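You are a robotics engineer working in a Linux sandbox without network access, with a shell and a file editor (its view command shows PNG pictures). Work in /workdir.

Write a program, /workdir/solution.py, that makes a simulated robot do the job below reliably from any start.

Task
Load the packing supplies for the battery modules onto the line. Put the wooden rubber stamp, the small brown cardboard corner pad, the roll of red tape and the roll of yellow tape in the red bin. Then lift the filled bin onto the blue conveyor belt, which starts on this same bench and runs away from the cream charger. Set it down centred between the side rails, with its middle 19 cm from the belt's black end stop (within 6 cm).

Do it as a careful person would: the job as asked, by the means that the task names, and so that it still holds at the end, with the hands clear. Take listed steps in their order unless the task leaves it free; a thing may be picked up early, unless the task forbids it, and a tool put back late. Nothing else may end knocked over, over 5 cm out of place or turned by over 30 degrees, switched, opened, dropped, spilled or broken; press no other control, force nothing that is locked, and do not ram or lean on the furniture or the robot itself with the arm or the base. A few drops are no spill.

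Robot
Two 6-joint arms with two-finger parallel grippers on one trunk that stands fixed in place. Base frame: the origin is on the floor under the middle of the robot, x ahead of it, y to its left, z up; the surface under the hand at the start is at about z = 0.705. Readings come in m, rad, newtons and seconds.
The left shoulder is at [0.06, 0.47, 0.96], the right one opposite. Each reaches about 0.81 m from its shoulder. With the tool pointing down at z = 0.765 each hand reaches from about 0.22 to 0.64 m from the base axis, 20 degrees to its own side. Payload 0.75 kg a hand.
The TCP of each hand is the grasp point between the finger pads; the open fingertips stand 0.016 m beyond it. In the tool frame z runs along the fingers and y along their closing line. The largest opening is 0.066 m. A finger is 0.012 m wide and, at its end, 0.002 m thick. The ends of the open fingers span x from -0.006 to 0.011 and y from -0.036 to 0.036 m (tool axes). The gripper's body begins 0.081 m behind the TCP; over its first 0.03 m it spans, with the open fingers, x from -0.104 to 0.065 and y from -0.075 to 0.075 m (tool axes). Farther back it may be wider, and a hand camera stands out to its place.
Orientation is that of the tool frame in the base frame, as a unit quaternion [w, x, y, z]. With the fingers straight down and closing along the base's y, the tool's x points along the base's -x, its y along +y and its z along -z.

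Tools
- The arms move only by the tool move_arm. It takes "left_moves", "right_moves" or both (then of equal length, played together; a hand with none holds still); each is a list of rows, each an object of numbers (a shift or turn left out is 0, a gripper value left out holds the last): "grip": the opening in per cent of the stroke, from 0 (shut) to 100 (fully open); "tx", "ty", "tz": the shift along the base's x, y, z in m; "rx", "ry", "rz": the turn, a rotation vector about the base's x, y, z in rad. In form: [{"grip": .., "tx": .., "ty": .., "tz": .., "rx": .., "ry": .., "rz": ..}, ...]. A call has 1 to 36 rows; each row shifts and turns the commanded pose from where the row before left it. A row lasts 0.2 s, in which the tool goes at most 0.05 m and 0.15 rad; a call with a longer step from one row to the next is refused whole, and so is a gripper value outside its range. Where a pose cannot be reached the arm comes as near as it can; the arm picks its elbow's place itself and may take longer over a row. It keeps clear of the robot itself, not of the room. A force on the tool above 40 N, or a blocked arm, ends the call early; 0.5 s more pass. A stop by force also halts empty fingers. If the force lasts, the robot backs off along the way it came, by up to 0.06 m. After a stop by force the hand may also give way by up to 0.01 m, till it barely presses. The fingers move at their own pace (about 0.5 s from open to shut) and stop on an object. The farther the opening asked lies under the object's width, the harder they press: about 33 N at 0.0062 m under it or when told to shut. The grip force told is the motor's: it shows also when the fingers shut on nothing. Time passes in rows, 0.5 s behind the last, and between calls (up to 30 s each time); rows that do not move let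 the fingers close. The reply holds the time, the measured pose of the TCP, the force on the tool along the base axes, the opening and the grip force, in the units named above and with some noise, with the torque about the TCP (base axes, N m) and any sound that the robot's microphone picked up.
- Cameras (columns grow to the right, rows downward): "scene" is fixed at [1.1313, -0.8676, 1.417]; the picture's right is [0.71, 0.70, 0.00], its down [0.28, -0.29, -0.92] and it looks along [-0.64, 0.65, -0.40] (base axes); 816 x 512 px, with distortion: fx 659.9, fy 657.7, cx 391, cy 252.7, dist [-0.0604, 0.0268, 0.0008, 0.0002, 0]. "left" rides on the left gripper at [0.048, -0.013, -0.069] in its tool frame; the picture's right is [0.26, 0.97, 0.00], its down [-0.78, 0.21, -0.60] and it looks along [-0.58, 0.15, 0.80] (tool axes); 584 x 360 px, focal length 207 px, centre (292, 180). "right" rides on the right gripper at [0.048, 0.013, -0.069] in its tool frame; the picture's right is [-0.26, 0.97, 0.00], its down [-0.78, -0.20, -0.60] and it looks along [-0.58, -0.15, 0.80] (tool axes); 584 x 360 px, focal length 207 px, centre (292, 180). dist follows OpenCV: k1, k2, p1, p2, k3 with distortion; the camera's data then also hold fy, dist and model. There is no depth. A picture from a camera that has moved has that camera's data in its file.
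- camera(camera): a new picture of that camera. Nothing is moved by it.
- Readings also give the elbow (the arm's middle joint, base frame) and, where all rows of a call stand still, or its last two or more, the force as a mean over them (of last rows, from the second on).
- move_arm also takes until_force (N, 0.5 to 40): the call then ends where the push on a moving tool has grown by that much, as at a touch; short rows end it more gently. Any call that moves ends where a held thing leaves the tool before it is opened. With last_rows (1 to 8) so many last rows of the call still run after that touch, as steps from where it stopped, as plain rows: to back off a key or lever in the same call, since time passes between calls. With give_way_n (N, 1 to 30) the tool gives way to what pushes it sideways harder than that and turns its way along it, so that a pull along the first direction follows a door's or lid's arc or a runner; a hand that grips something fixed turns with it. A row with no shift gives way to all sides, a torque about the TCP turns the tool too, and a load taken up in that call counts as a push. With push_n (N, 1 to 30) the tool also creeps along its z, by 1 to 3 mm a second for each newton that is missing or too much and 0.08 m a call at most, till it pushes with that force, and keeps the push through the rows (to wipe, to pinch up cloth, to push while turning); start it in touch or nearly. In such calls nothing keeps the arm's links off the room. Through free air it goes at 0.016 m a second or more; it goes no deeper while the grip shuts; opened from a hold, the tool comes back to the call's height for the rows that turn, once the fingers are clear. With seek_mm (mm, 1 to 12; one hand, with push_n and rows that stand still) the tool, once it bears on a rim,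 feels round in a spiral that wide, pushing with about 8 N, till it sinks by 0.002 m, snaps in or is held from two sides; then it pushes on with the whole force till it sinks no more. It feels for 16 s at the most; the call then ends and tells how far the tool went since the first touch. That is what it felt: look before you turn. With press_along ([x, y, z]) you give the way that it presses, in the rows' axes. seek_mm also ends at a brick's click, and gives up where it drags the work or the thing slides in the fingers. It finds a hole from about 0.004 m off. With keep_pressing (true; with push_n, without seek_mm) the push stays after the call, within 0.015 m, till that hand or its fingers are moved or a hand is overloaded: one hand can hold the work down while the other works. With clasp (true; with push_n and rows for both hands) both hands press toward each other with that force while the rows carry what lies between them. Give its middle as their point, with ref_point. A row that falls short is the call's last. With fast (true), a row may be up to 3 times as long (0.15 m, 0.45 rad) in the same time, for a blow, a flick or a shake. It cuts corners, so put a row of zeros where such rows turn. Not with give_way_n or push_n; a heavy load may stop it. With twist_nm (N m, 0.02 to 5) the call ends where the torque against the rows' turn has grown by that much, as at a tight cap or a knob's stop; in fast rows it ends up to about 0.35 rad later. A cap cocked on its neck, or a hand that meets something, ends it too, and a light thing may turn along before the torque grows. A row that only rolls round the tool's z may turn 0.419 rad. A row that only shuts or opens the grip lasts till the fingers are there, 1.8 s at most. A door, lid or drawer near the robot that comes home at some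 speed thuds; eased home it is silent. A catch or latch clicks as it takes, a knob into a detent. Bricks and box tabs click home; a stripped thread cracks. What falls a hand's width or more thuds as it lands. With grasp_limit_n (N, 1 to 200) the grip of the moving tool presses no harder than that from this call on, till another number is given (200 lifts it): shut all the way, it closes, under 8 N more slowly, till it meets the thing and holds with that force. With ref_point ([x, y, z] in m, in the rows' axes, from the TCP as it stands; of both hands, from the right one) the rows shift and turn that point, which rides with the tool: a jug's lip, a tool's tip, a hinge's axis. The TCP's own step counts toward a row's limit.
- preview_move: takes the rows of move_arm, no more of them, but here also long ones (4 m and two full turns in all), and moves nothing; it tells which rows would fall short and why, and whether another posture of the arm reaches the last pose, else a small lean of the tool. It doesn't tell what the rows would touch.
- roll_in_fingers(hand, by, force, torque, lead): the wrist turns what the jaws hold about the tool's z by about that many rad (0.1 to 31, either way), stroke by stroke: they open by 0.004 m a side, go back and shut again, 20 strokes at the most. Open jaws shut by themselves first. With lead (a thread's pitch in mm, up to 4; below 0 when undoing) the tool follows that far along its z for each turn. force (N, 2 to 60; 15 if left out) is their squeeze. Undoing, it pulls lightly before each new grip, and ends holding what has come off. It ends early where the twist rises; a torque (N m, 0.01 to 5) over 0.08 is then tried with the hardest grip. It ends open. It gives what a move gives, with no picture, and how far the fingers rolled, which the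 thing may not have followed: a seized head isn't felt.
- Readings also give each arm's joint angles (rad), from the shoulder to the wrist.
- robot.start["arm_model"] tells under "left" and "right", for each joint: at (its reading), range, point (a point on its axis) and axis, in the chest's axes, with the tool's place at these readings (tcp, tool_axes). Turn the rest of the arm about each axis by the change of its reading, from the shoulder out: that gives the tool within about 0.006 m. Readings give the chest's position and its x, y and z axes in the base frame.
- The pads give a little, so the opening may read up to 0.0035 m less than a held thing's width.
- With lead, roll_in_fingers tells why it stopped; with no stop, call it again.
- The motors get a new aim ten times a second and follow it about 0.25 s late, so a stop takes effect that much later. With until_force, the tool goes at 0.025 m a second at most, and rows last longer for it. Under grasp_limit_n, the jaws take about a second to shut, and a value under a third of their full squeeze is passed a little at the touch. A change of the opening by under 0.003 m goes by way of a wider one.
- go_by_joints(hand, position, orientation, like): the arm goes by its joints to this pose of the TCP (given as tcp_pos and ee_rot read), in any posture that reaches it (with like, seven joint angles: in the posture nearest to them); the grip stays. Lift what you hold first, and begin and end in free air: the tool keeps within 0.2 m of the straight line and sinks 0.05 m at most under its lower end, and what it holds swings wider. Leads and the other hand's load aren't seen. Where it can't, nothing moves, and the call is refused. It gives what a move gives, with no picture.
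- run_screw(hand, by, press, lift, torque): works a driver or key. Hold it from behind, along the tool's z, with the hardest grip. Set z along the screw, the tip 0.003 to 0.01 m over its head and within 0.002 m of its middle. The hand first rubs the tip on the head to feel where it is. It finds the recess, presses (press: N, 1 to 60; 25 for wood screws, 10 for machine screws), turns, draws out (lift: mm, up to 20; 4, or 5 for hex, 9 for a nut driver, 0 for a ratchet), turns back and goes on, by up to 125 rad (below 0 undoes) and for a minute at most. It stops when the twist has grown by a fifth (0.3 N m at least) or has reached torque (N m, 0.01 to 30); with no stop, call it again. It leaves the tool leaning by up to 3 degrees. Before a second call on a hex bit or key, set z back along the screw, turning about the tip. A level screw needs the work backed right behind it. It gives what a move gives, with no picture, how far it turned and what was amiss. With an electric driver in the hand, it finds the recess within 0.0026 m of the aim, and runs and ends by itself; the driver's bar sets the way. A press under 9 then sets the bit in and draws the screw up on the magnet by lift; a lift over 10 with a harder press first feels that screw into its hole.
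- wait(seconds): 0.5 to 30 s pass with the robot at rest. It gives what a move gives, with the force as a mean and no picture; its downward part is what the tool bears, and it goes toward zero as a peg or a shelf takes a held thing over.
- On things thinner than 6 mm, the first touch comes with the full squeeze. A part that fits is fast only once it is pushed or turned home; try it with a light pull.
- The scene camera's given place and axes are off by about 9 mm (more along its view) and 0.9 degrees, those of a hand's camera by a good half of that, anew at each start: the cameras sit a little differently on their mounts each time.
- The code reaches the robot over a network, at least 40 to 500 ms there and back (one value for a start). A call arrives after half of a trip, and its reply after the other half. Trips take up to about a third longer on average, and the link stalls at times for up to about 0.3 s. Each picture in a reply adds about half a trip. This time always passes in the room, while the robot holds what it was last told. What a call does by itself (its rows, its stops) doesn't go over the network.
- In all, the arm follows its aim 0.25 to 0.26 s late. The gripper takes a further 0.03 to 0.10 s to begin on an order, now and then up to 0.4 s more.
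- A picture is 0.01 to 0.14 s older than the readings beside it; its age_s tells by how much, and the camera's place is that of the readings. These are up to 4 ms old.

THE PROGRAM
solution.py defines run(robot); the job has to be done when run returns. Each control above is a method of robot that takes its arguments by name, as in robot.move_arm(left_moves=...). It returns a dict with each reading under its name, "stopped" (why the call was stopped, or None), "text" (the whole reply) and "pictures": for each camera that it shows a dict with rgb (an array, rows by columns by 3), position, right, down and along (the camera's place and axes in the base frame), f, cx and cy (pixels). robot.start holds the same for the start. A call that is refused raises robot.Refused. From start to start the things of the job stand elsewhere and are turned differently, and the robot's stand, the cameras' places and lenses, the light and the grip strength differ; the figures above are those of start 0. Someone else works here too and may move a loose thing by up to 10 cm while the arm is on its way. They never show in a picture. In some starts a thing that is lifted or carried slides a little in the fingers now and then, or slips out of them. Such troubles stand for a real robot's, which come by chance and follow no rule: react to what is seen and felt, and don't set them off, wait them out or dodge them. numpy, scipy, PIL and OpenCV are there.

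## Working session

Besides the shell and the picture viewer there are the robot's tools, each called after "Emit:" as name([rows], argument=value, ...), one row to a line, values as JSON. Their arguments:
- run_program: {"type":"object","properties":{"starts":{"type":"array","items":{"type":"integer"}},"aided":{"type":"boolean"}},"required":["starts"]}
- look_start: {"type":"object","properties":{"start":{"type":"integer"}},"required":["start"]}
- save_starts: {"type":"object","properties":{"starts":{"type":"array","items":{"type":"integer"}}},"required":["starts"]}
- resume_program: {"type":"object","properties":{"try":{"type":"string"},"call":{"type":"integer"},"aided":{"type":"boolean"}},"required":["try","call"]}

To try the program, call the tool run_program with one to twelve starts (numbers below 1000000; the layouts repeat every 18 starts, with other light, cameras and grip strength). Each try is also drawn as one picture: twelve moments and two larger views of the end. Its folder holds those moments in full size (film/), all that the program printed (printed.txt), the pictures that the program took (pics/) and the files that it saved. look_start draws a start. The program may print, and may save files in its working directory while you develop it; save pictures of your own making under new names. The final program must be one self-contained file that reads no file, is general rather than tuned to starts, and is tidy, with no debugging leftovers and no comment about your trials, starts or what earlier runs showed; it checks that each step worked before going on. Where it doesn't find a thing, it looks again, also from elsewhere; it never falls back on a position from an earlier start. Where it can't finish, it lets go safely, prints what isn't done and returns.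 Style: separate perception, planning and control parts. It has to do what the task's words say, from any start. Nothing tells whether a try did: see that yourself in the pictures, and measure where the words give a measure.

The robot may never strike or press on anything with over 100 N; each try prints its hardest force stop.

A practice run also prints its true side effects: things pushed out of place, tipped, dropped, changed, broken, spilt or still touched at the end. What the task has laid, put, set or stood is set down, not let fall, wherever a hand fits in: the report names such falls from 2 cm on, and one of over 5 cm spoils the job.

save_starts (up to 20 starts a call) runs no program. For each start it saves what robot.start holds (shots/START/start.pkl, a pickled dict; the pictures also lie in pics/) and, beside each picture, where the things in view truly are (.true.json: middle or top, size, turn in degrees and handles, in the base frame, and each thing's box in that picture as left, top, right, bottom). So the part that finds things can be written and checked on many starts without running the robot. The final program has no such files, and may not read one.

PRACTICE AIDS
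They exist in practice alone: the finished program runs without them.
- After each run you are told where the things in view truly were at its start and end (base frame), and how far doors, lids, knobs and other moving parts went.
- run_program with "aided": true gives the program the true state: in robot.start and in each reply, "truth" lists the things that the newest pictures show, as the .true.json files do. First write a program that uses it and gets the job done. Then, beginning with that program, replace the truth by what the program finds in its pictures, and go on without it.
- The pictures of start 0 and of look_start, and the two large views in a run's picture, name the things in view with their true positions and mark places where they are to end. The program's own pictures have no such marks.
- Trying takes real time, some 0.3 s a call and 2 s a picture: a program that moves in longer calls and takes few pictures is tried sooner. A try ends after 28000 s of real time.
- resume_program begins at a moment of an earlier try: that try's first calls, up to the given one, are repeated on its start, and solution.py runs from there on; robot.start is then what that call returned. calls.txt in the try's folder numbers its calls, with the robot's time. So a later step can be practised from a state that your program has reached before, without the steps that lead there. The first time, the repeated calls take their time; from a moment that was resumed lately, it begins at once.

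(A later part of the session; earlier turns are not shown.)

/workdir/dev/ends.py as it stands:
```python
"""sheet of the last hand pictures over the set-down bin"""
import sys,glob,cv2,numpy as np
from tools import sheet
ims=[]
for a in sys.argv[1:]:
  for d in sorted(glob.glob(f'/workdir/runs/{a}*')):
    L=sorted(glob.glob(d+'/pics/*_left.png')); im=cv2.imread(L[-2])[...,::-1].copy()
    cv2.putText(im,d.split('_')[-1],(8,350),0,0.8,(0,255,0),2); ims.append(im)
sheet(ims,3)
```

Emit:
run_program(starts=[89,90,91,92,93,94,95,96,97,98,99,100])

```text
start 89: the program ran to its end; ended at 625 s after 242 calls; force stops 0; side effects: none; picture: runs/023_start89/film.png
truly, at the start (base frame, m): rubber stamp middle [0.416, -0.127, 0.81], turned 16.0 degrees; reject bin top [0.482, 0.098, 0.775], turned 170.0 degrees; insulating tape middle [0.499, -0.13, 0.78], turned 90.0 degrees; insulating tape middle [0.325, -0.215, 0.714], turned 0.0 degrees; cardboard corner pad middle [0.608, -0.229, 0.714], turned 31.0 degrees; reject bin middle [0.482, 0.098, 0.831], turned 170.0 degrees; conveyor loading spot top [0.565, 0.47, 0.76], turned 90.0 degrees; small wooden pallet middle [0.559, 0.04, 0.738], turned 90.0 degrees
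truly, at the end (base frame, m): rubber stamp middle [0.583, 0.372, 0.803], turned 15.0 degrees; insulating tape middle [0.607, 0.451, 0.773], turned 144.0 degrees; cardboard corner pad middle [0.585, 0.514, 0.773], turned -151.0 degrees; reject bin middle [0.573, 0.456, 0.82], turned -180.0 degrees; sprung contact pin middle [0.515, -0.507, 0.754], slid to -0.0 (shut 0.0, open 0.003); sprung contact pin middle [0.515, -0.53, 0.754], slid to -0.0 (shut 0.0, open 0.003); sprung contact pin middle [0.515, -0.347, 0.754], slid to -0.0 (shut 0.0, open 0.003)
truly, parts that move: charger switch turns from -45 (shut) to 45 (open) degrees: -45 at the start, -45 to -45 on the way, -45 at the end; sprung contact pin slides from 0 (shut) to 3 (open) mm: -0 at the start, -0 to -0 on the way, -0 at the end; kitchen scale tare button slides from 0 (shut) to 2 (open) mm: -0 at the start, -0 to -0 on the way, -0 at the end

start 90: the program ran to its end; ended at 507 s after 203 calls; force stops 0; side effects: none; picture: runs/023_start90/film.png
truly, at the start (base frame, m): rubber stamp middle [0.332, -0.115, 0.81], turned 90.0 degrees; reject bin top [0.427, 0.098, 0.775], turned -131.0 degrees; insulating tape middle [0.422, -0.13, 0.78], turned 90.0 degrees; insulating tape middle [0.305, -0.353, 0.714], turned 38.0 degrees; cardboard corner pad middle [0.461, -0.211, 0.714], turned -171.0 degrees; reject bin middle [0.427, 0.098, 0.831], turned -131.0 degrees; conveyor loading spot top [0.465, 0.47, 0.76], turned 90.0 degrees; small wooden pallet middle [0.482, 0.04, 0.738], turned 90.0 degrees; charger switch middle [0.525, -0.34, 0.769], turned to -45.0 degrees (shut -45.0, open 45.0)
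truly, at the end (base frame, m): rubber stamp middle [0.503, 0.377, 0.803], turned 117.0 degrees; reject bin top [0.466, 0.462, 0.764], turned 0.0 degrees; insulating tape middle [0.489, 0.443, 0.773], turned 127.0 degrees; insulating tape middle [0.433, 0.391, 0.773], turned -59.0 degrees; cardboard corner pad middle [0.451, 0.511, 0.773], turned 31.0 degrees; reject bin middle [0.466, 0.462, 0.82], turned 0.0 degrees; conveyor loading spot top [0.465, 0.47, 0.76], turned 90.0 degrees; charger switch middle [0.525, -0.34, 0.769], turned to -45.0 degrees (shut -45.0, open 45.0); rag middle [0.68, 0.39, 0.708], its own corners [[0.743, 0.326, 0.706], [0.744, 0.332, 0.708], [0.74, 0.332, 0.709], [0.737, 0.328, 0.711]], 27% lying open
truly, parts that move: charger switch turns from -45 (shut) to 45 (open) degrees: -45 at the start, -45 to -45 on the way, -45 at the end; kitchen scale tare button slides from 0 (shut) to 2 (open) mm: -0 at the start, -0 to -0 on the way, -0 at the end; sprung contact pin slides from 0 (shut) to 3 (open) mm: -0 at the start, -0 to -0 on the way, -0 at the end

start 91: the program ran to its end; ended at 540 s after 230 calls; force stops 0; side effects: none; picture: runs/023_start91/film.png
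truly, at the start (base frame, m): rubber stamp middle [0.406, -0.112, 0.81], turned -56.0 degrees; reject bin top [0.496, 0.073, 0.775], turned -70.0 degrees; insulating tape middle [0.513, -0.13, 0.78], turned 90.0 degrees; insulating tape middle [0.347, -0.226, 0.714], turned 28.0 degrees; cardboard corner pad middle [0.619, -0.226, 0.714], turned 21.0 degrees; reject bin middle [0.496, 0.073, 0.831], turned -70.0 degrees
truly, at the end (base frame, m): rubber stamp middle [0.606, 0.373, 0.803], turned -31.0 degrees; reject bin top [0.571, 0.462, 0.764], turned 0.0 degrees; insulating tape middle [0.596, 0.452, 0.773], turned 135.0 degrees; insulating tape middle [0.533, 0.403, 0.773], turned -100.0 degrees; cardboard corner pad middle [0.579, 0.524, 0.773], turned -150.0 degrees; reject bin middle [0.571, 0.462, 0.82], turned 0.0 degrees; sprung contact pin middle [0.515, -0.347, 0.754], slid to -0.0 (shut 0.0, open 0.003)
truly, parts that move: charger switch turns from -45 (shut) to 45 (open) degrees: -45 at the start, -45 to -45 on the way, -45 at the end; sprung contact pin slides from 0 (shut) to 3 (open) mm: -0 at the start, -0 to -0 on the way, -0 at the end
Setback: the red bin has moved.

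start 92: the program ran to its end; ended at 585 s after 230 calls; force stops 0; side effects: none; picture: runs/023_start92/film.png
truly, at the start (base frame, m): rubber stamp middle [0.351, -0.116, 0.81], turned 168.0 degrees; reject bin top [0.439, 0.115, 0.775], turned 99.0 degrees; insulating tape middle [0.461, -0.13, 0.78], turned 90.0 degrees; insulating tape middle [0.302, -0.244, 0.714], turned -1.0 degrees; cardboard corner pad middle [0.409, -0.319, 0.714], turned 98.0 degrees; reject bin middle [0.439, 0.115, 0.831], turned 99.0 degrees; conveyor loading spot top [0.565, 0.47, 0.76], turned 90.0 degrees; small wooden pallet middle [0.521, 0.04, 0.738], turned 90.0 degrees
truly, at the end (base frame, m): rubber stamp middle [0.607, 0.402, 0.803], turned -178.0 degrees; reject bin top [0.569, 0.465, 0.764], turned -180.0 degrees; insulating tape middle [0.604, 0.463, 0.773], turned 133.0 degrees; insulating tape middle [0.536, 0.418, 0.773], turned -126.0 degrees; cardboard corner pad middle [0.583, 0.524, 0.773], turned 30.0 degrees; reject bin middle [0.569, 0.465, 0.82], turned -180.0 degrees
truly, parts that move: charger switch turns from -45 (shut) to 45 (open) degrees: -45 at the start, -45 to -45 on the way, -45 at the end; sprung contact pin slides from 0 (shut) to 3 (open) mm: -0 at the start, -0 to -0 on the way, -0 at the end

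start 93: the program ran to its end; ended at 534 s after 220 calls; force stops 0; side effects: none; picture: runs/023_start93/film.png
truly, at the start (base frame, m): rubber stamp middle [0.376, -0.123, 0.81], turned 134.0 degrees; reject bin top [0.441, 0.116, 0.775], turned -72.0 degrees; insulating tape middle [0.459, -0.13, 0.78], turned 90.0 degrees; insulating tape middle [0.325, -0.333, 0.714], turned 11.0 degrees; cardboard corner pad middle [0.502, -0.233, 0.714], turned 180.0 degrees; reject bin middle [0.441, 0.116, 0.831], turned -72.0 degrees; conveyor loading spot top [0.515, 0.47, 0.76], turned 90.0 degrees; charger switch middle [0.575, -0.34, 0.769], turned to -45.0 degrees (shut -45.0, open 45.0); small wooden pallet middle [0.519, 0.04, 0.738], turned 90.0 degrees
truly, at the end (base frame, m): rubber stamp middle [0.555, 0.386, 0.803], turned -179.0 degrees; reject bin top [0.519, 0.47, 0.764], turned 0.0 degrees; insulating tape middle [0.544, 0.458, 0.773], turned 132.0 degrees; insulating tape middle [0.485, 0.399, 0.773], turned -89.0 degrees; cardboard corner pad middle [0.518, 0.53, 0.773], turned 30.0 degrees; reject bin middle [0.519, 0.47, 0.82], turned 0.0 degrees; conveyor loading spot top [0.515, 0.47, 0.76], turned 90.0 degrees
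truly, parts that move: charger switch turns from -45 (shut) to 45 (open) degrees: -45 at the start, -45 to -45 on the way, -45 at the end; sprung contact pin slides from 0 (shut) to 3 (open) mm: -0 at the start, -0 to -0 on the way, -0 at the end

start 94: the program ran to its end; ended at 538 s after 222 calls; force stops 0; side effects: none; picture: runs/023_start94/film.png
truly, at the start (base frame, m): rubber stamp middle [0.362, 0.006, 0.81], turned -64.0 degrees; insulating tape middle [0.453, -0.13, 0.78], turned 90.0 degrees; insulating tape middle [0.302, -0.314, 0.714], turned -58.0 degrees; cardboard corner pad middle [0.449, -0.217, 0.714], turned 31.0 degrees; reject bin middle [0.544, 0.097, 0.831], turned -20.0 degrees; conveyor loading spot top [0.515, 0.47, 0.76], turned 90.0 degrees; small wooden pallet middle [0.513, 0.04, 0.738], turned 90.0 degrees
truly, at the end (base frame, m): rubber stamp middle [0.538, 0.379, 0.803], turned -1.0 degrees; reject bin top [0.516, 0.467, 0.764], turned 0.0 degrees; insulating tape middle [0.55, 0.442, 0.773], turned 118.0 degrees; insulating tape middle [0.486, 0.42, 0.773], turned 164.0 degrees; cardboard corner pad middle [0.516, 0.512, 0.773], turned -151.0 degrees; reject bin middle [0.516, 0.467, 0.82], turned 0.0 degrees; conveyor loading spot top [0.515, 0.47, 0.76], turned 90.0 degrees
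truly, parts that move: charger switch turns from -45 (shut) to 45 (open) degrees: -45 at the start, -45 to -45 on the way, -45 at the end; sprung contact pin slides from 0 (shut) to 3 (open) mm: -0 at the start, -0 to -0 on the way, -0 at the end

start 95: the program ran to its end; ended at 612 s after 239 calls; force stops 0; side effects: none; picture: runs/023_start95/film.png
truly, at the start (base frame, m): rubber stamp middle [0.398, -0.093, 0.81], turned 155.0 degrees; reject bin top [0.503, 0.068, 0.775], turned -107.0 degrees; insulating tape middle [0.496, -0.13, 0.78], turned 90.0 degrees; insulating tape middle [0.287, -0.253, 0.714], turned -90.0 degrees; cardboard corner pad middle [0.655, -0.277, 0.714], turned 23.0 degrees; reject bin middle [0.503, 0.068, 0.831], turned -107.0 degrees; conveyor loading spot top [0.465, 0.47, 0.76], turned 90.0 degrees; charger switch middle [0.525, -0.34, 0.769], turned to -45.0 degrees (shut -45.0, open 45.0)
truly, at the end (base frame, m): rubber stamp middle [0.501, 0.38, 0.803], turned 179.0 degrees; reject bin top [0.469, 0.467, 0.764], turned 0.0 degrees; insulating tape middle [0.491, 0.442, 0.773], turned 150.0 degrees; insulating tape middle [0.431, 0.393, 0.773], turned 76.0 degrees; cardboard corner pad middle [0.469, 0.516, 0.773], turned -150.0 degrees; reject bin middle [0.469, 0.467, 0.82], turned 0.0 degrees; conveyor loading spot top [0.465, 0.47, 0.76], turned 90.0 degrees; charger switch middle [0.525, -0.34, 0.769], turned to -45.0 degrees (shut -45.0, open 45.0)
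truly, parts that move: charger switch turns from -45 (shut) to 45 (open) degrees: -45 at the start, -45 to -45 on the way, -45 at the end; kitchen scale tare button slides from 0 (shut) to 2 (open) mm: -0 at the start, -0 to -0 on the way, -0 at the end; sprung contact pin slides from 0 (shut) to 3 (open) mm: -0 at the start, -0 to -0 on the way, -0 at the end
Setback: the red bin has moved.

start 96: the program ran to its end; ended at 538 s after 235 calls; force stops 0; side effects: none; picture: runs/023_start96/film.png
truly, at the start (base frame, m): rubber stamp middle [0.382, -0.102, 0.81], turned -69.0 degrees; reject bin top [0.441, 0.099, 0.775], turned 105.0 degrees; insulating tape middle [0.466, -0.13, 0.78], turned 90.0 degrees; insulating tape middle [0.303, -0.236, 0.714], turned -134.0 degrees; cardboard corner pad middle [0.57, -0.236, 0.714], turned -23.0 degrees; reject bin middle [0.441, 0.099, 0.831], turned 105.0 degrees; conveyor loading spot top [0.465, 0.47, 0.76], turned 90.0 degrees; small wooden pallet middle [0.526, 0.04, 0.738], turned 90.0 degrees
truly, at the end (base frame, m): rubber stamp middle [0.507, 0.405, 0.803], turned -62.0 degrees; reject bin top [0.469, 0.462, 0.764], turned 180.0 degrees; insulating tape middle [0.505, 0.48, 0.773], turned 116.0 degrees; insulating tape middle [0.437, 0.405, 0.773], turned 175.0 degrees; cardboard corner pad middle [0.47, 0.53, 0.773], turned -150.0 degrees; reject bin middle [0.469, 0.462, 0.82], turned 180.0 degrees; conveyor loading spot top [0.465, 0.47, 0.76], turned 90.0 degrees; charger switch middle [0.525, -0.34, 0.769], turned to -45.0 degrees (shut -45.0, open 45.0); rag middle [0.68, 0.39, 0.708], its own corners [[0.743, 0.327, 0.706], [0.744, 0.332, 0.708], [0.74,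 0.332, 0.709], [0.737, 0.328, 0.711]], 27% lying open
truly, parts that move: charger switch turns from -45 (shut) to 45 (open) degrees: -45 at the start, -45 to -45 on the way, -45 at the end; kitchen scale tare button slides from 0 (shut) to 2 (open) mm: -0 at the start, -0 to -0 on the way, -0 at the end; test button slides from 0 (shut) to 4 (open) mm: -0 at the start, -0 to -0 on the way, -0 at the end

start 97: the program ran to its end; ended at 594 s after 218 calls; force stops 0; side effects: none; picture: runs/023_start97/film.png
truly, at the start (base frame, m): rubber stamp middle [0.33, -0.128, 0.81], turned 15.0 degrees; reject bin top [0.413, 0.076, 0.775], turned -118.0 degrees; insulating tape middle [0.431, -0.13, 0.78], turned 90.0 degrees; insulating tape middle [0.308, -0.343, 0.714], turned 40.0 degrees; cardboard corner pad middle [0.423, -0.218, 0.714], turned -169.0 degrees; reject bin middle [0.413, 0.076, 0.831], turned -118.0 degrees; conveyor loading spot top [0.515, 0.47, 0.76], turned 90.0 degrees; small wooden pallet middle [0.491, 0.04, 0.738], turned 90.0 degrees
truly, at the end (base frame, m): rubber stamp middle [0.564, 0.381, 0.803], turned 62.0 degrees; reject bin top [0.518, 0.461, 0.764], turned 1.0 degrees; insulating tape middle [0.556, 0.446, 0.773], turned 134.0 degrees; insulating tape middle [0.484, 0.386, 0.773], turned -42.0 degrees; cardboard corner pad middle [0.502, 0.542, 0.773], turned 135.0 degrees; reject bin middle [0.518, 0.461, 0.82], turned 1.0 degrees; conveyor loading spot top [0.515, 0.47, 0.76], turned 90.0 degrees; charger switch middle [0.575, -0.34, 0.769], turned to -45.0 degrees (shut -45.0, open 45.0)
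truly, parts that move: charger switch turns from -45 (shut) to 45 (open) degrees: -45 at the start, -45 to -45 on the way, -45 at the end; sprung contact pin slides from 0 (shut) to 3 (open) mm: -0 at the start, -0 to -0 on the way, -0 at the end

start 98: the program ran to its end; ended at 601 s after 234 calls; force stops 0; side effects: none; picture: runs/023_start98/film.png
truly, at the start (base frame, m): rubber stamp middle [0.358, -0.081, 0.81], turned -140.0 degrees; reject bin top [0.467, 0.116, 0.775], turned -96.0 degrees; insulating tape middle [0.466, -0.08, 0.78], turned 90.0 degrees; insulating tape middle [0.311, -0.249, 0.714], turned 150.0 degrees; cardboard corner pad middle [0.601, -0.162, 0.714], turned -14.0 degrees; reject bin middle [0.467, 0.116, 0.831], turned -96.0 degrees; conveyor loading spot top [0.565, 0.52, 0.76], turned 90.0 degrees; small wooden pallet middle [0.526, 0.09, 0.738], turned 90.0 degrees
truly, at the end (base frame, m): rubber stamp middle [0.6, 0.427, 0.803], turned -105.0 degrees; reject bin top [0.562, 0.511, 0.764], turned -1.0 degrees; insulating tape middle [0.594, 0.497, 0.773], turned 177.0 degrees; insulating tape middle [0.535, 0.437, 0.773], turned 133.0 degrees; cardboard corner pad middle [0.552, 0.564, 0.773], turned 130.0 degrees; reject bin middle [0.562, 0.511, 0.82], turned -1.0 degrees; conveyor loading spot top [0.565, 0.52, 0.76], turned 90.0 degrees
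truly, parts that move: charger switch turns from -45 (shut) to 45 (open) degrees: -45 at the start, -45 to -45 on the way, -45 at the end; sprung contact pin slides from 0 (shut) to 3 (open) mm: -0 at the start, -0 to -0 on the way, -0 at the end

start 99: the program ran to its end; ended at 592 s after 225 calls; force stops 0; side effects: none; picture: runs/023_start99/film.png
truly, at the start (base frame, m): rubber stamp middle [0.34, -0.115, 0.81], turned 90.0 degrees; reject bin top [0.4, 0.08, 0.775], turned -180.0 degrees; insulating tape middle [0.43, -0.13, 0.78], turned 90.0 degrees; insulating tape middle [0.34, -0.22, 0.714], turned 90.0 degrees; cardboard corner pad middle [0.45, -0.23, 0.714], turned -180.0 degrees; reject bin middle [0.4, 0.08, 0.831], turned -180.0 degrees; conveyor loading spot top [0.565, 0.47, 0.76], turned 90.0 degrees; small wooden pallet middle [0.49, 0.04, 0.738], turned 90.0 degrees
truly, at the end (base frame, m): rubber stamp middle [0.601, 0.382, 0.803], turned 119.0 degrees; insulating tape middle [0.58, 0.458, 0.773], turned 115.0 degrees; cardboard corner pad middle [0.564, 0.515, 0.773], turned 30.0 degrees; reject bin middle [0.568, 0.468, 0.82], turned 0.0 degrees; sprung contact pin middle [0.515, -0.37, 0.754], slid to -0.0 (shut 0.0, open 0.003)
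truly, parts that move: charger switch turns from -45 (shut) to 45 (open) degrees: -45 at the start, -45 to -45 on the way, -45 at the end; sprung contact pin slides from 0 (shut) to 3 (open) mm: -0 at the start, -0 to -0 on the way, -0 at the end
Setback: the red bin has moved.

start 100: the program ran to its end; ended at 518 s after 207 calls; force stops 0; side effects: none; picture: runs/023_start100/film.png
truly, at the start (base frame, m): rubber stamp middle [0.371, -0.123, 0.81], turned -119.0 degrees; reject bin top [0.438, 0.067, 0.775], turned 108.0 degrees; insulating tape middle [0.461, -0.13, 0.78], turned 90.0 degrees; insulating tape middle [0.347, -0.263, 0.714], turned -27.0 degrees; cardboard corner pad middle [0.542, -0.228, 0.714], turned 17.0 degrees; reject bin middle [0.438, 0.067, 0.831], turned 108.0 degrees; conveyor loading spot top [0.565, 0.47, 0.76], turned 90.0 degrees; small wooden pallet middle [0.521, 0.04, 0.738], turned 90.0 degrees
truly, at the end (base frame, m): rubber stamp middle [0.603, 0.404, 0.803], turned -91.0 degrees; reject bin top [0.566, 0.467, 0.764], turned 180.0 degrees; insulating tape middle [0.577, 0.532, 0.791], turned -146.0 degrees; insulating tape middle [0.538, 0.409, 0.773], turned 170.0 degrees; cardboard corner pad middle [0.578, 0.527, 0.773], turned -150.0 degrees; reject bin middle [0.566, 0.467, 0.82], turned 180.0 degrees
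truly, parts that move: charger switch turns from -45 (shut) to 45 (open) degrees: -45 at the start, -45 to -45 on the way, -45 at the end; sprung contact pin slides from 0 (shut) to 3 (open) mm: -0 at the start, -0 to -0 on the way, -0 at the end
```

```bash
cd /workdir/dev; export OMP_NUM_THREADS=1; python ends.py 023; cat ../runs/023_*/printed.txt
```

```text
Setback: the red bin has moved.
Setback: the red bin has moved.
Setback: the red bin has moved.
```

View /workdir/dev/z.png

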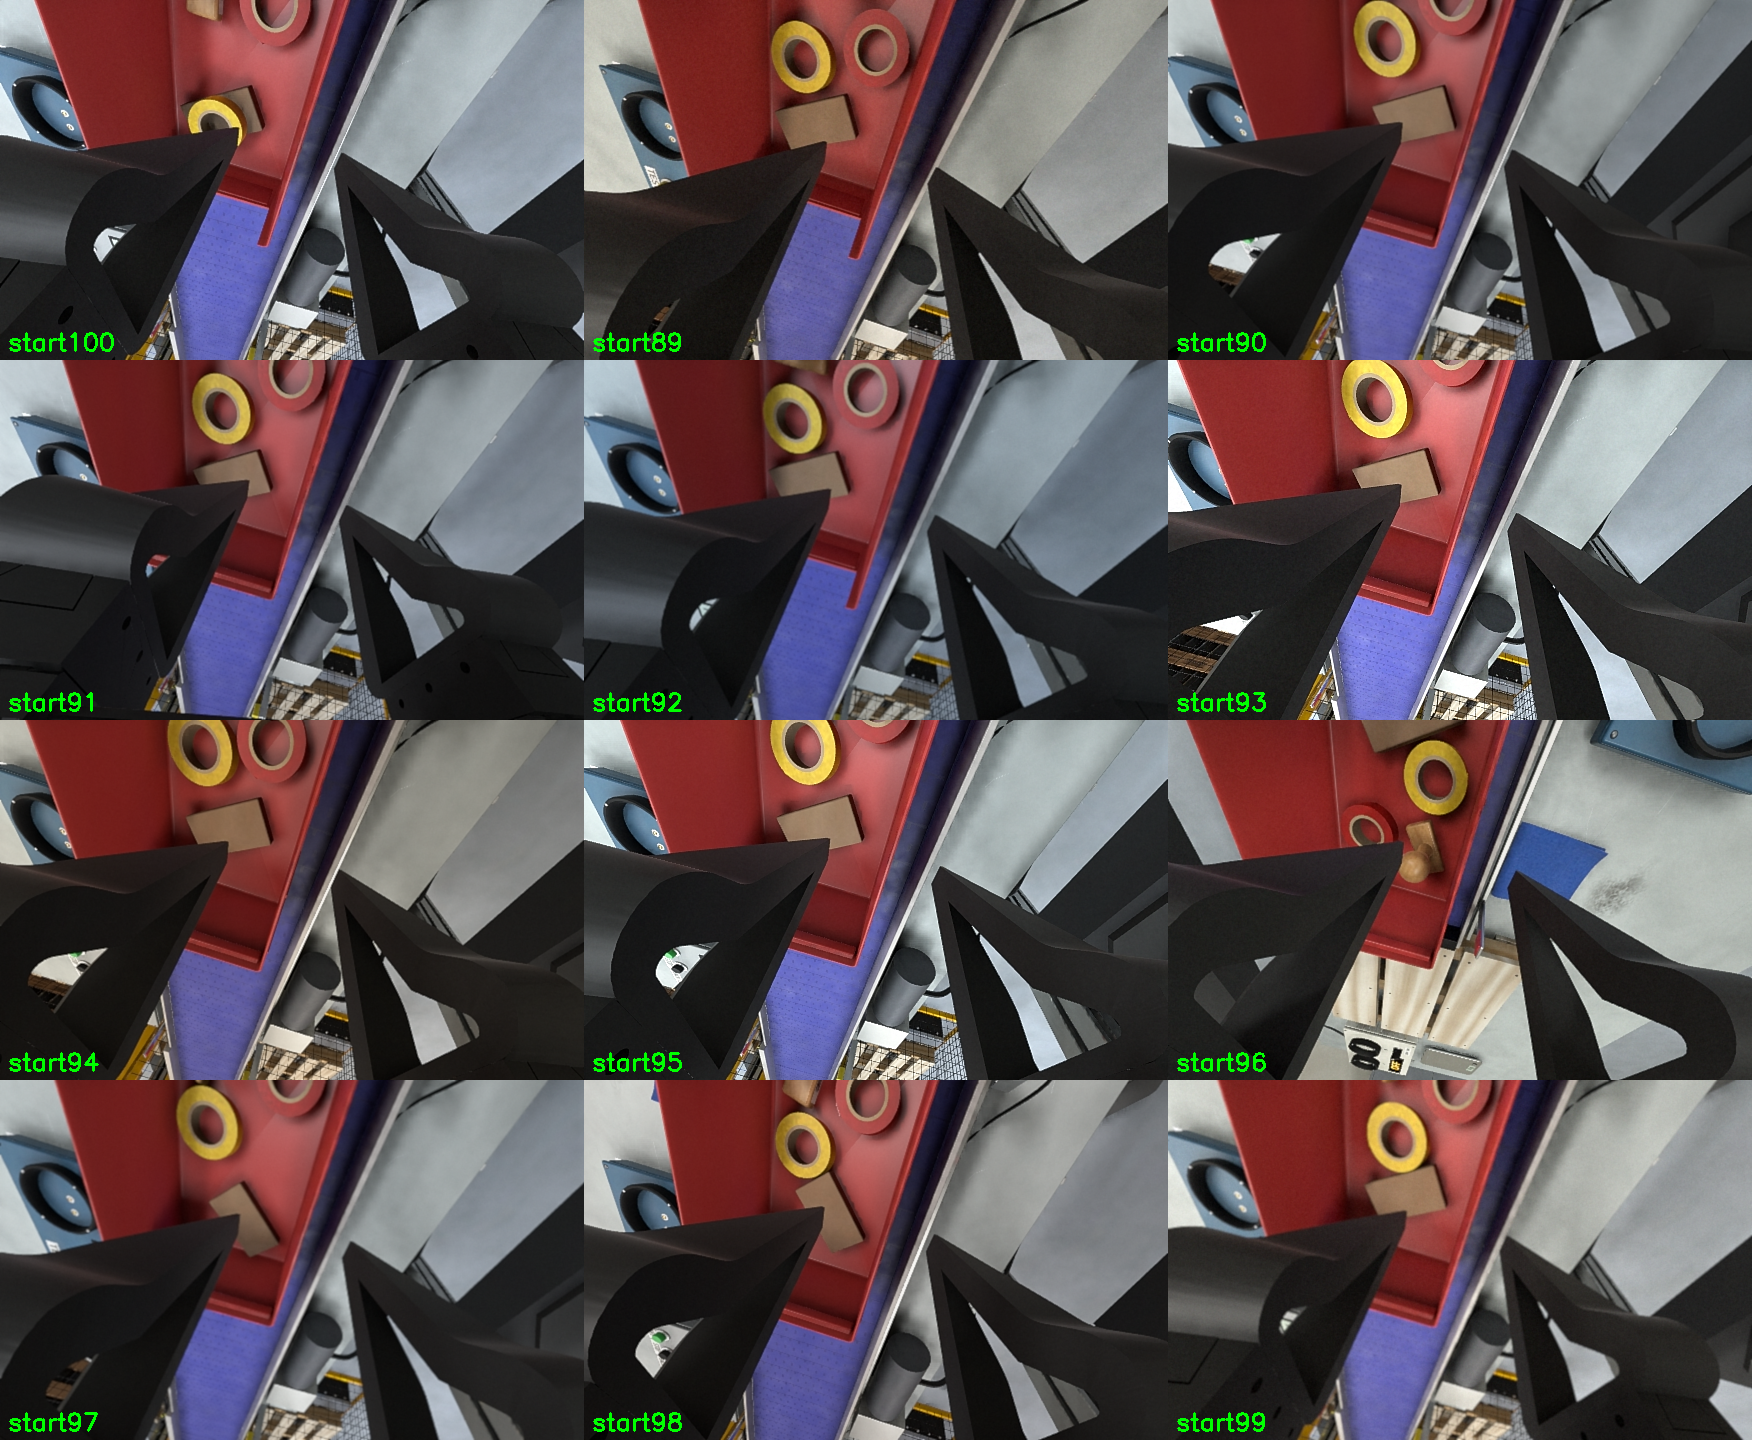

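View /workdir/runs/023_start89/film.png

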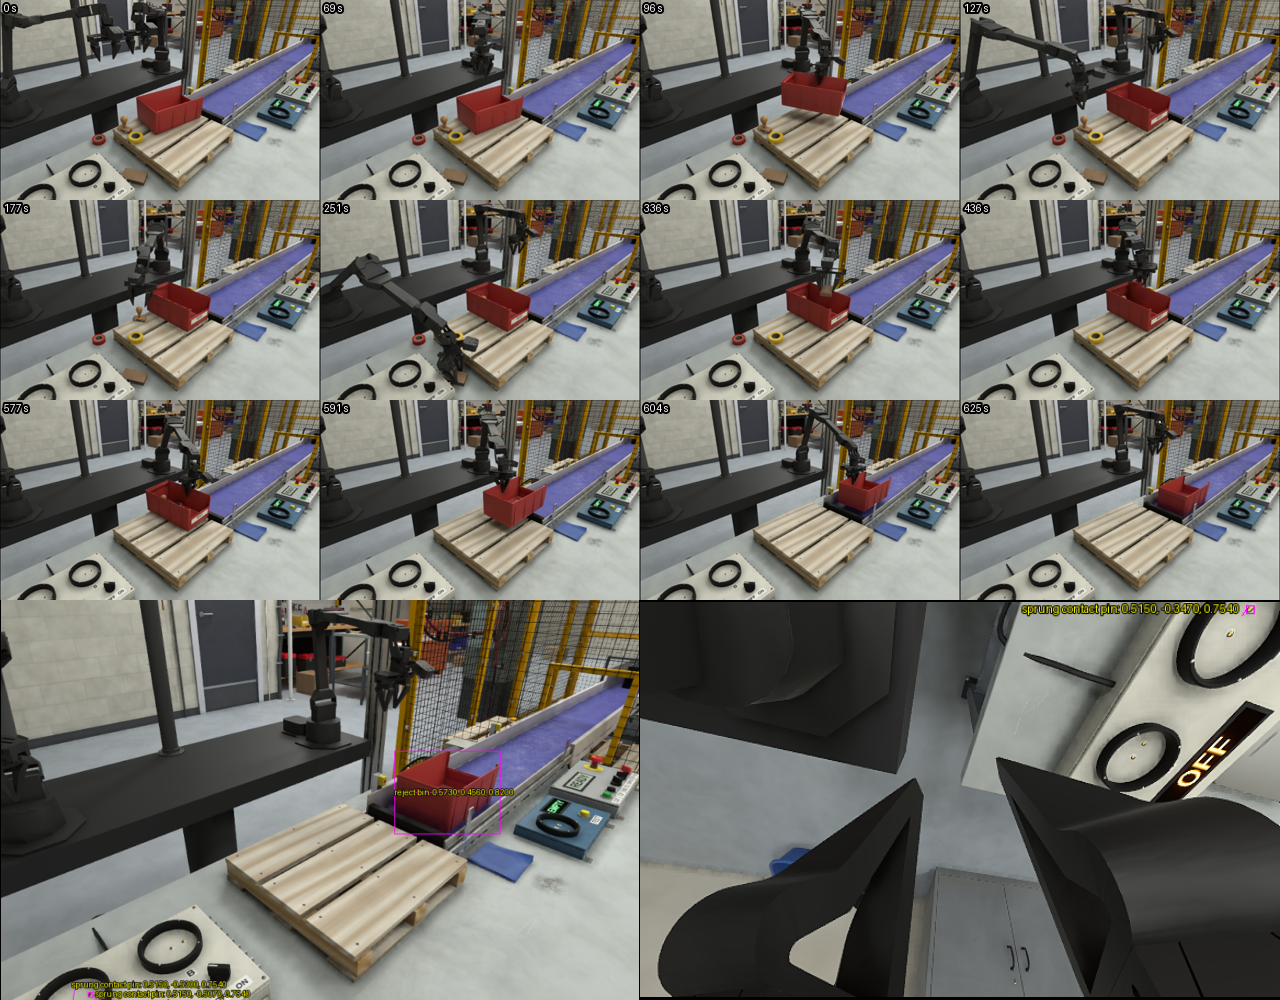

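Emit:
run_program(starts=[101,102,103,104,106,123,119,120,121,122,124,141])

```text
start 101: the program ran to its end; ended at 638 s after 282 calls; force stops 0; side effects: none; picture: runs/024_start101/film.png
truly, at the start (base frame, m): rubber stamp middle [0.416, -0.132, 0.81], turned 23.0 degrees; reject bin top [0.577, 0.053, 0.775], turned -66.0 degrees; insulating tape middle [0.516, -0.13, 0.78], turned 90.0 degrees; insulating tape middle [0.309, -0.185, 0.714], turned 49.0 degrees; cardboard corner pad middle [0.564, -0.204, 0.714], turned 7.0 degrees; reject bin middle [0.577, 0.053, 0.831], turned -66.0 degrees
truly, at the end (base frame, m): rubber stamp middle [0.503, 0.377, 0.803], turned 75.0 degrees; reject bin top [0.468, 0.463, 0.764], turned -1.0 degrees; insulating tape middle [0.511, 0.46, 0.773], turned -175.0 degrees; insulating tape middle [0.432, 0.39, 0.773], turned -137.0 degrees; cardboard corner pad middle [0.478, 0.524, 0.773], turned -150.0 degrees; reject bin middle [0.468, 0.463, 0.82], turned -1.0 degrees; conveyor loading spot top [0.465, 0.47, 0.76], turned 90.0 degrees; charger switch middle [0.525, -0.34, 0.769], turned to -45.0 degrees (shut -45.0, open 45.0)
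truly, parts that move: charger switch turns from -45 (shut) to 45 (open) degrees: -45 at the start, -45 to -45 on the way, -45 at the end; kitchen scale tare button slides from 0 (shut) to 2 (open) mm: -0 at the start, -0 to -0 on the way, -0 at the end; sprung contact pin slides from 0 (shut) to 3 (open) mm: -0 at the start, -0 to -0 on the way, -0 at the end
Setback: the red tape is not where it was.

start 102: the program ran to its end; ended at 572 s after 225 calls; force stops 0; side effects: none; picture: runs/024_start102/film.png
truly, at the start (base frame, m): rubber stamp middle [0.388, -0.113, 0.81], turned 31.0 degrees; reject bin top [0.493, 0.121, 0.775], turned -73.0 degrees; insulating tape middle [0.471, -0.13, 0.78], turned 90.0 degrees; insulating tape middle [0.286, -0.237, 0.714], turned -47.0 degrees; cardboard corner pad middle [0.555, -0.229, 0.714], turned -16.0 degrees; reject bin middle [0.493, 0.121, 0.831], turned -73.0 degrees; conveyor loading spot top [0.515, 0.47, 0.76], turned 90.0 degrees
truly, at the end (base frame, m): rubber stamp middle [0.559, 0.372, 0.803], turned 60.0 degrees; reject bin top [0.522, 0.457, 0.764], turned 0.0 degrees; insulating tape middle [0.489, 0.4, 0.792], turned -40.0 degrees; insulating tape middle [0.486, 0.399, 0.773], turned -172.0 degrees; cardboard corner pad middle [0.515, 0.501, 0.773], turned -44.0 degrees; reject bin middle [0.522, 0.457, 0.82], turned 0.0 degrees; conveyor loading spot top [0.515, 0.47, 0.76], turned 90.0 degrees
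truly, parts that move: charger switch turns from -45 (shut) to 45 (open) degrees: -45 at the start, -45 to -45 on the way, -45 at the end; sprung contact pin slides from 0 (shut) to 3 (open) mm: -0 at the start, -0 to -0 on the way, -0 at the end

start 103: the program ran to its end; ended at 552 s after 217 calls; force stops 0; side effects: none; picture: runs/024_start103/film.png
truly, at the start (base frame, m): rubber stamp middle [0.404, -0.083, 0.81], turned 81.0 degrees; reject bin top [0.519, 0.152, 0.775], turned -54.0 degrees; insulating tape middle [0.516, -0.08, 0.78], turned 90.0 degrees; insulating tape middle [0.402, -0.22, 0.714], turned 94.0 degrees; cardboard corner pad middle [0.559, -0.171, 0.714], turned 98.0 degrees; reject bin middle [0.519, 0.152, 0.831], turned -54.0 degrees; conveyor loading spot top [0.615, 0.52, 0.76], turned 90.0 degrees
truly, at the end (base frame, m): rubber stamp middle [0.658, 0.433, 0.803], turned 103.0 degrees; insulating tape middle [0.645, 0.504, 0.773], turned 119.0 degrees; insulating tape middle [0.589, 0.442, 0.773], turned 5.0 degrees; cardboard corner pad middle [0.635, 0.573, 0.773], turned -134.0 degrees; reject bin middle [0.623, 0.515, 0.82], turned 1.0 degrees
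truly, parts that move: charger switch turns from -45 (shut) to 45 (open) degrees: -45 at the start, -45 to -45 on the way, -45 at the end; sprung contact pin slides from 0 (shut) to 3 (open) mm: -0 at the start, -0 to -0 on the way, -0 at the end

start 104: the program ran to its end; ended at 566 s after 204 calls; force stops 0; side effects: none; picture: runs/024_start104/film.png
truly, at the start (base frame, m): rubber stamp middle [0.307, -0.13, 0.81], turned -169.0 degrees; reject bin top [0.399, 0.042, 0.775], turned -85.0 degrees; insulating tape middle [0.389, -0.13, 0.78], turned 90.0 degrees; insulating tape middle [0.268, -0.339, 0.714], turned -50.0 degrees; cardboard corner pad middle [0.417, -0.233, 0.714], turned -161.0 degrees; reject bin middle [0.399, 0.042, 0.831], turned -85.0 degrees; conveyor loading spot top [0.465, 0.47, 0.76], turned 90.0 degrees; small wooden pallet middle [0.449, 0.04, 0.738], turned 90.0 degrees; charger switch middle [0.525, -0.34, 0.769], turned to -45.0 degrees (shut -45.0, open 45.0)
truly, at the end (base frame, m): rubber stamp middle [0.51, 0.381, 0.803], turned -103.0 degrees; reject bin top [0.473, 0.467, 0.764], turned 0.0 degrees; insulating tape middle [0.507, 0.451, 0.773], turned 104.0 degrees; insulating tape middle [0.448, 0.39, 0.773], turned -147.0 degrees; cardboard corner pad middle [0.463, 0.515, 0.773], turned 135.0 degrees; reject bin middle [0.473, 0.467, 0.82], turned 0.0 degrees; conveyor loading spot top [0.465, 0.47, 0.76], turned 90.0 degrees; charger switch middle [0.525, -0.34, 0.769], turned to -45.0 degrees (shut -45.0, open 45.0)
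truly, parts that move: charger switch turns from -45 (shut) to 45 (open) degrees: -45 at the start, -45 to -45 on the way, -45 at the end; kitchen scale tare button slides from 0 (shut) to 2 (open) mm: -0 at the start, -0 to -0 on the way, -0 at the end; sprung contact pin slides from 0 (shut) to 3 (open) mm: -0 at the start, -0 to -0 on the way, -0 at the end
Setback: the red bin has moved.

start 106: the program ran to its end; ended at 567 s after 239 calls; force stops 0; side effects: none; picture: runs/024_start106/film.png
truly, at the start (base frame, m): rubber stamp middle [0.41, -0.136, 0.81], turned 26.0 degrees; reject bin top [0.473, 0.11, 0.775], turned -156.0 degrees; insulating tape middle [0.499, -0.13, 0.78], turned 90.0 degrees; insulating tape middle [0.437, -0.315, 0.714], turned 72.0 degrees; cardboard corner pad middle [0.428, -0.218, 0.714], turned -173.0 degrees; reject bin middle [0.473, 0.11, 0.831], turned -156.0 degrees; conveyor loading spot top [0.665, 0.47, 0.76], turned 90.0 degrees
truly, at the end (base frame, m): rubber stamp middle [0.703, 0.373, 0.803], turned 89.0 degrees; insulating tape middle [0.705, 0.447, 0.773], turned 171.0 degrees; insulating tape middle [0.634, 0.377, 0.773], turned -44.0 degrees; cardboard corner pad middle [0.668, 0.51, 0.773], turned 29.0 degrees; reject bin middle [0.668, 0.462, 0.82], turned 0.0 degrees
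truly, parts that move: charger switch turns from -45 (shut) to 45 (open) degrees: -45 at the start, -45 to -45 on the way, -45 at the end
Setback: the red bin has moved.

start 123: the program ran to its end; ended at 750 s after 327 calls; force stops 1, the hardest at 40 N; side effects: none; picture: runs/024_start123/film.png
truly, at the start (base frame, m): rubber stamp middle [0.512, -0.131, 0.81], turned -135.0 degrees; reject bin top [0.588, 0.029, 0.775], turned 92.0 degrees; insulating tape middle [0.606, -0.13, 0.78], turned 90.0 degrees; insulating tape middle [0.401, -0.296, 0.714], turned -129.0 degrees; cardboard corner pad middle [0.676, -0.223, 0.714], turned -27.0 degrees; reject bin middle [0.588, 0.029, 0.831], turned 92.0 degrees; conveyor loading spot top [0.615, 0.47, 0.76], turned 90.0 degrees
truly, at the end (base frame, m): rubber stamp middle [0.658, 0.407, 0.803], turned -120.0 degrees; insulating tape middle [0.619, 0.547, 0.791], turned -146.0 degrees; cardboard corner pad middle [0.62, 0.542, 0.773], turned 92.0 degrees; reject bin middle [0.622, 0.466, 0.82], turned -180.0 degrees
truly, parts that move: charger switch turns from -45 (shut) to 45 (open) degrees: -45 at the start, -45 to -45 on the way, -45 at the end; sprung contact pin slides from 0 (shut) to 3 (open) mm: -0 at the start, -0 to -0 on the way, -0 at the end
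Setback: the bin cannot be carried as it is held.
Setback: the bin cannot be carried as it is held.
Setback: the left arm was stopped in row 3 (left hand): the force on the tool passed its limit at 40 N (the readings are from after the stop); the commanded pose is now the measured one.
Setback: the rubber stamp is not where it was.

start 119: the program ran to its end; ended at 598 s after 262 calls; force stops 0; side effects: none; picture: runs/024_start119/film.png
truly, at the start (base frame, m): rubber stamp middle [0.416, -0.132, 0.81], turned 23.0 degrees; reject bin top [0.577, 0.053, 0.775], turned -66.0 degrees; insulating tape middle [0.516, -0.13, 0.78], turned 90.0 degrees; insulating tape middle [0.309, -0.185, 0.714], turned 49.0 degrees; cardboard corner pad middle [0.564, -0.204, 0.714], turned 7.0 degrees; reject bin middle [0.577, 0.053, 0.831], turned -66.0 degrees
truly, at the end (base frame, m): rubber stamp middle [0.507, 0.371, 0.803], turned 74.0 degrees; reject bin top [0.473, 0.459, 0.764], turned 0.0 degrees; insulating tape middle [0.505, 0.451, 0.773], turned 161.0 degrees; insulating tape middle [0.443, 0.399, 0.773], turned -103.0 degrees; cardboard corner pad middle [0.486, 0.52, 0.773], turned -150.0 degrees; reject bin middle [0.473, 0.459, 0.82], turned 0.0 degrees; conveyor loading spot top [0.465, 0.47, 0.76], turned 90.0 degrees; charger switch middle [0.525, -0.34, 0.769], turned to -45.0 degrees (shut -45.0, open 45.0)
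truly, parts that move: charger switch turns from -45 (shut) to 45 (open) degrees: -45 at the start, -45 to -45 on the way, -45 at the end; sprung contact pin slides from 0 (shut) to 3 (open) mm: -0 at the start, -0 to -0 on the way, -0 at the end; kitchen scale tare button slides from 0 (shut) to 2 (open) mm: -0 at the start, -0 to -0 on the way, -0 at the end

start 120: the program ran to its end; ended at 539 s after 230 calls; force stops 0; side effects: none; picture: runs/024_start120/film.png
truly, at the start (base frame, m): rubber stamp middle [0.388, -0.113, 0.81], turned 31.0 degrees; reject bin top [0.493, 0.121, 0.775], turned -73.0 degrees; insulating tape middle [0.471, -0.13, 0.78], turned 90.0 degrees; insulating tape middle [0.286, -0.237, 0.714], turned -47.0 degrees; cardboard corner pad middle [0.555, -0.229, 0.714], turned -16.0 degrees; reject bin middle [0.493, 0.121, 0.831], turned -73.0 degrees; conveyor loading spot top [0.515, 0.47, 0.76], turned 90.0 degrees; small wooden pallet middle [0.531, 0.04, 0.738], turned 90.0 degrees; charger switch middle [0.575, -0.34, 0.769], turned to -45.0 degrees (shut -45.0, open 45.0)
truly, at the end (base frame, m): rubber stamp middle [0.555, 0.382, 0.803], turned 60.0 degrees; reject bin top [0.521, 0.468, 0.764], turned 0.0 degrees; insulating tape middle [0.552, 0.459, 0.773], turned 134.0 degrees; insulating tape middle [0.488, 0.4, 0.773], turned 145.0 degrees; cardboard corner pad middle [0.519, 0.518, 0.773], turned -151.0 degrees; reject bin middle [0.521, 0.468, 0.82], turned 0.0 degrees; conveyor loading spot top [0.515, 0.47, 0.76], turned 90.0 degrees
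truly, parts that move: charger switch turns from -45 (shut) to 45 (open) degrees: -45 at the start, -45 to -45 on the way, -45 at the end; kitchen scale tare button slides from 0 (shut) to 2 (open) mm: -0 at the start, -0 to -0 on the way, -0 at the end; sprung contact pin slides from 0 (shut) to 3 (open) mm: -0 at the start, -0 to -0 on the way, -0 at the end
Setback: the red tape has moved.

start 121: the program ran to its end; ended at 603 s after 225 calls; force stops 0; side effects: none; picture: runs/024_start121/film.png
truly, at the start (base frame, m): rubber stamp middle [0.404, -0.083, 0.81], turned 81.0 degrees; reject bin top [0.519, 0.152, 0.775], turned -54.0 degrees; insulating tape middle [0.516, -0.08, 0.78], turned 90.0 degrees; insulating tape middle [0.402, -0.22, 0.714], turned 94.0 degrees; cardboard corner pad middle [0.559, -0.171, 0.714], turned 98.0 degrees; reject bin middle [0.519, 0.152, 0.831], turned -54.0 degrees; conveyor loading spot top [0.615, 0.52, 0.76], turned 90.0 degrees
truly, at the end (base frame, m): rubber stamp middle [0.659, 0.426, 0.803], turned 118.0 degrees; insulating tape middle [0.654, 0.503, 0.773], turned 158.0 degrees; insulating tape middle [0.59, 0.441, 0.773], turned 55.0 degrees; cardboard corner pad middle [0.609, 0.565, 0.773], turned 179.0 degrees; reject bin middle [0.62, 0.513, 0.82], turned 0.0 degrees
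truly, parts that move: charger switch turns from -45 (shut) to 45 (open) degrees: -45 at the start, -45 to -45 on the way, -45 at the end; sprung contact pin slides from 0 (shut) to 3 (open) mm: -0 at the start, -0 to -0 on the way, -0 at the end
Setback: the corner pad has moved.

start 122: the program ran to its end; ended at 677 s after 252 calls; force stops 0; side effects: none; picture: runs/024_start122/film.png
truly, at the start (base frame, m): rubber stamp middle [0.307, -0.13, 0.81], turned -169.0 degrees; reject bin top [0.399, 0.042, 0.775], turned -85.0 degrees; insulating tape middle [0.389, -0.13, 0.78], turned 90.0 degrees; insulating tape middle [0.268, -0.339, 0.714], turned -50.0 degrees; cardboard corner pad middle [0.417, -0.233, 0.714], turned -161.0 degrees; reject bin middle [0.399, 0.042, 0.831], turned -85.0 degrees; conveyor loading spot top [0.465, 0.47, 0.76], turned 90.0 degrees; small wooden pallet middle [0.449, 0.04, 0.738], turned 90.0 degrees
truly, at the end (base frame, m): rubber stamp middle [0.508, 0.383, 0.803], turned -104.0 degrees; reject bin top [0.469, 0.471, 0.764], turned 1.0 degrees; insulating tape middle [0.489, 0.461, 0.773], turned 114.0 degrees; insulating tape middle [0.447, 0.399, 0.773], turned -144.0 degrees; cardboard corner pad middle [0.47, 0.528, 0.773], turned 45.0 degrees; reject bin middle [0.469, 0.471, 0.82], turned 1.0 degrees; conveyor loading spot top [0.465, 0.47, 0.76], turned 90.0 degrees; charger switch middle [0.525, -0.34, 0.769], turned to -45.0 degrees (shut -45.0, open 45.0)
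truly, parts that move: charger switch turns from -45 (shut) to 45 (open) degrees: -45 at the start, -45 to -45 on the way, -45 at the end; kitchen scale tare button slides from 0 (shut) to 2 (open) mm: -0 at the start, -0 to -0 on the way, -0 at the end; sprung contact pin slides from 0 (shut) to 3 (open) mm: -0 at the start, -0 to -0 on the way, -0 at the end
Setback: the red bin has moved.

start 124: the program ran to its end; ended at 665 s after 227 calls; force stops 0; side effects: none; picture: runs/024_start124/film.png
truly, at the start (base frame, m): rubber stamp middle [0.41, -0.136, 0.81], turned 26.0 degrees; reject bin top [0.473, 0.11, 0.775], turned -156.0 degrees; insulating tape middle [0.499, -0.13, 0.78], turned 90.0 degrees; insulating tape middle [0.437, -0.315, 0.714], turned 72.0 degrees; cardboard corner pad middle [0.428, -0.218, 0.714], turned -173.0 degrees; reject bin middle [0.473, 0.11, 0.831], turned -156.0 degrees; conveyor loading spot top [0.665, 0.47, 0.76], turned 90.0 degrees
truly, at the end (base frame, m): rubber stamp middle [0.704, 0.369, 0.803], turned 75.0 degrees; reject bin top [0.668, 0.454, 0.764], turned 0.0 degrees; insulating tape middle [0.708, 0.452, 0.773], turned 164.0 degrees; cardboard corner pad middle [0.682, 0.512, 0.773], turned 29.0 degrees; reject bin middle [0.668, 0.454, 0.82], turned 0.0 degrees; conveyor loading spot top [0.665, 0.47, 0.76], turned 90.0 degrees
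truly, parts that move: charger switch turns from -45 (shut) to 45 (open) degrees: -45 at the start, -45 to -45 on the way, -45 at the end

start 141: the program ran to its end; ended at 607 s after 280 calls; force stops 3, the hardest at 40 N; side effects: none; picture: runs/024_start141/film.png
truly, at the start (base frame, m): rubber stamp middle [0.512, -0.131, 0.81], turned -135.0 degrees; reject bin top [0.588, 0.029, 0.775], turned 92.0 degrees; insulating tape middle [0.606, -0.13, 0.78], turned 90.0 degrees; insulating tape middle [0.401, -0.296, 0.714], turned -129.0 degrees; cardboard corner pad middle [0.676, -0.223, 0.714], turned -27.0 degrees; reject bin middle [0.588, 0.029, 0.831], turned 92.0 degrees; conveyor loading spot top [0.615, 0.47, 0.76], turned 90.0 degrees
truly, at the end (base frame, m): rubber stamp middle [0.652, 0.405, 0.803], turned -122.0 degrees; insulating tape middle [0.659, 0.527, 0.773], turned 152.0 degrees; cardboard corner pad middle [0.603, 0.526, 0.773], turned 90.0 degrees; reject bin middle [0.614, 0.467, 0.82], turned 180.0 degrees
truly, parts that move: charger switch turns from -45 (shut) to 45 (open) degrees: -45 at the start, -45 to -45 on the way, -45 at the end; kitchen scale tare button slides from 0 (shut) to 2 (open) mm: -0 at the start, -0 to -0 on the way, -0 at the end
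Setback: the left arm was stopped in row 3 (left hand): the force on the tool passed its limit at 40 N (the readings are from after the stop); the commanded pose is now the measured one.
Setback: the left arm was stopped in row 4 (left hand): the force on the tool passed its limit at 40 N (the readings are from after the stop); the commanded pose is now the measured one.
```

```bash
cd /workdir/dev; export OMP_NUM_THREADS=1; cmp /workdir/solution.py clean_023.py && echo "solution.py is the clean file"; python ends.py 024; python - <<'E'
import cv2
im=cv2.imread('/workdir/dev/z.png'); cv2.imwrite('/workdir/dev/z.png',cv2.resize(im,None,fx=0.7,fy=0.7,interpolation=cv2.INTER_AREA))
E
for s in 123 141; do echo == $s; cat ../runs/024_start$s/printed.txt | cut -c1-140; done
```

```text
solution.py is the clean file
== 123
Setback: the bin cannot be carried as it is held.
Setback: the bin cannot be carried as it is held.
Setback: the left arm was stopped in row 3 (left hand): the force on the tool passed its limit at 40 N (the readings are from after the stop
Setback: the rubber stamp is not where it was.
== 141
Setback: the left arm was stopped in row 3 (left hand): the force on the tool passed its limit at 40 N (the readings are from after the stop
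Setback: the left arm was stopped in row 4 (left hand): the force on the tool passed its limit at 40 N (the readings are from after the stop
```

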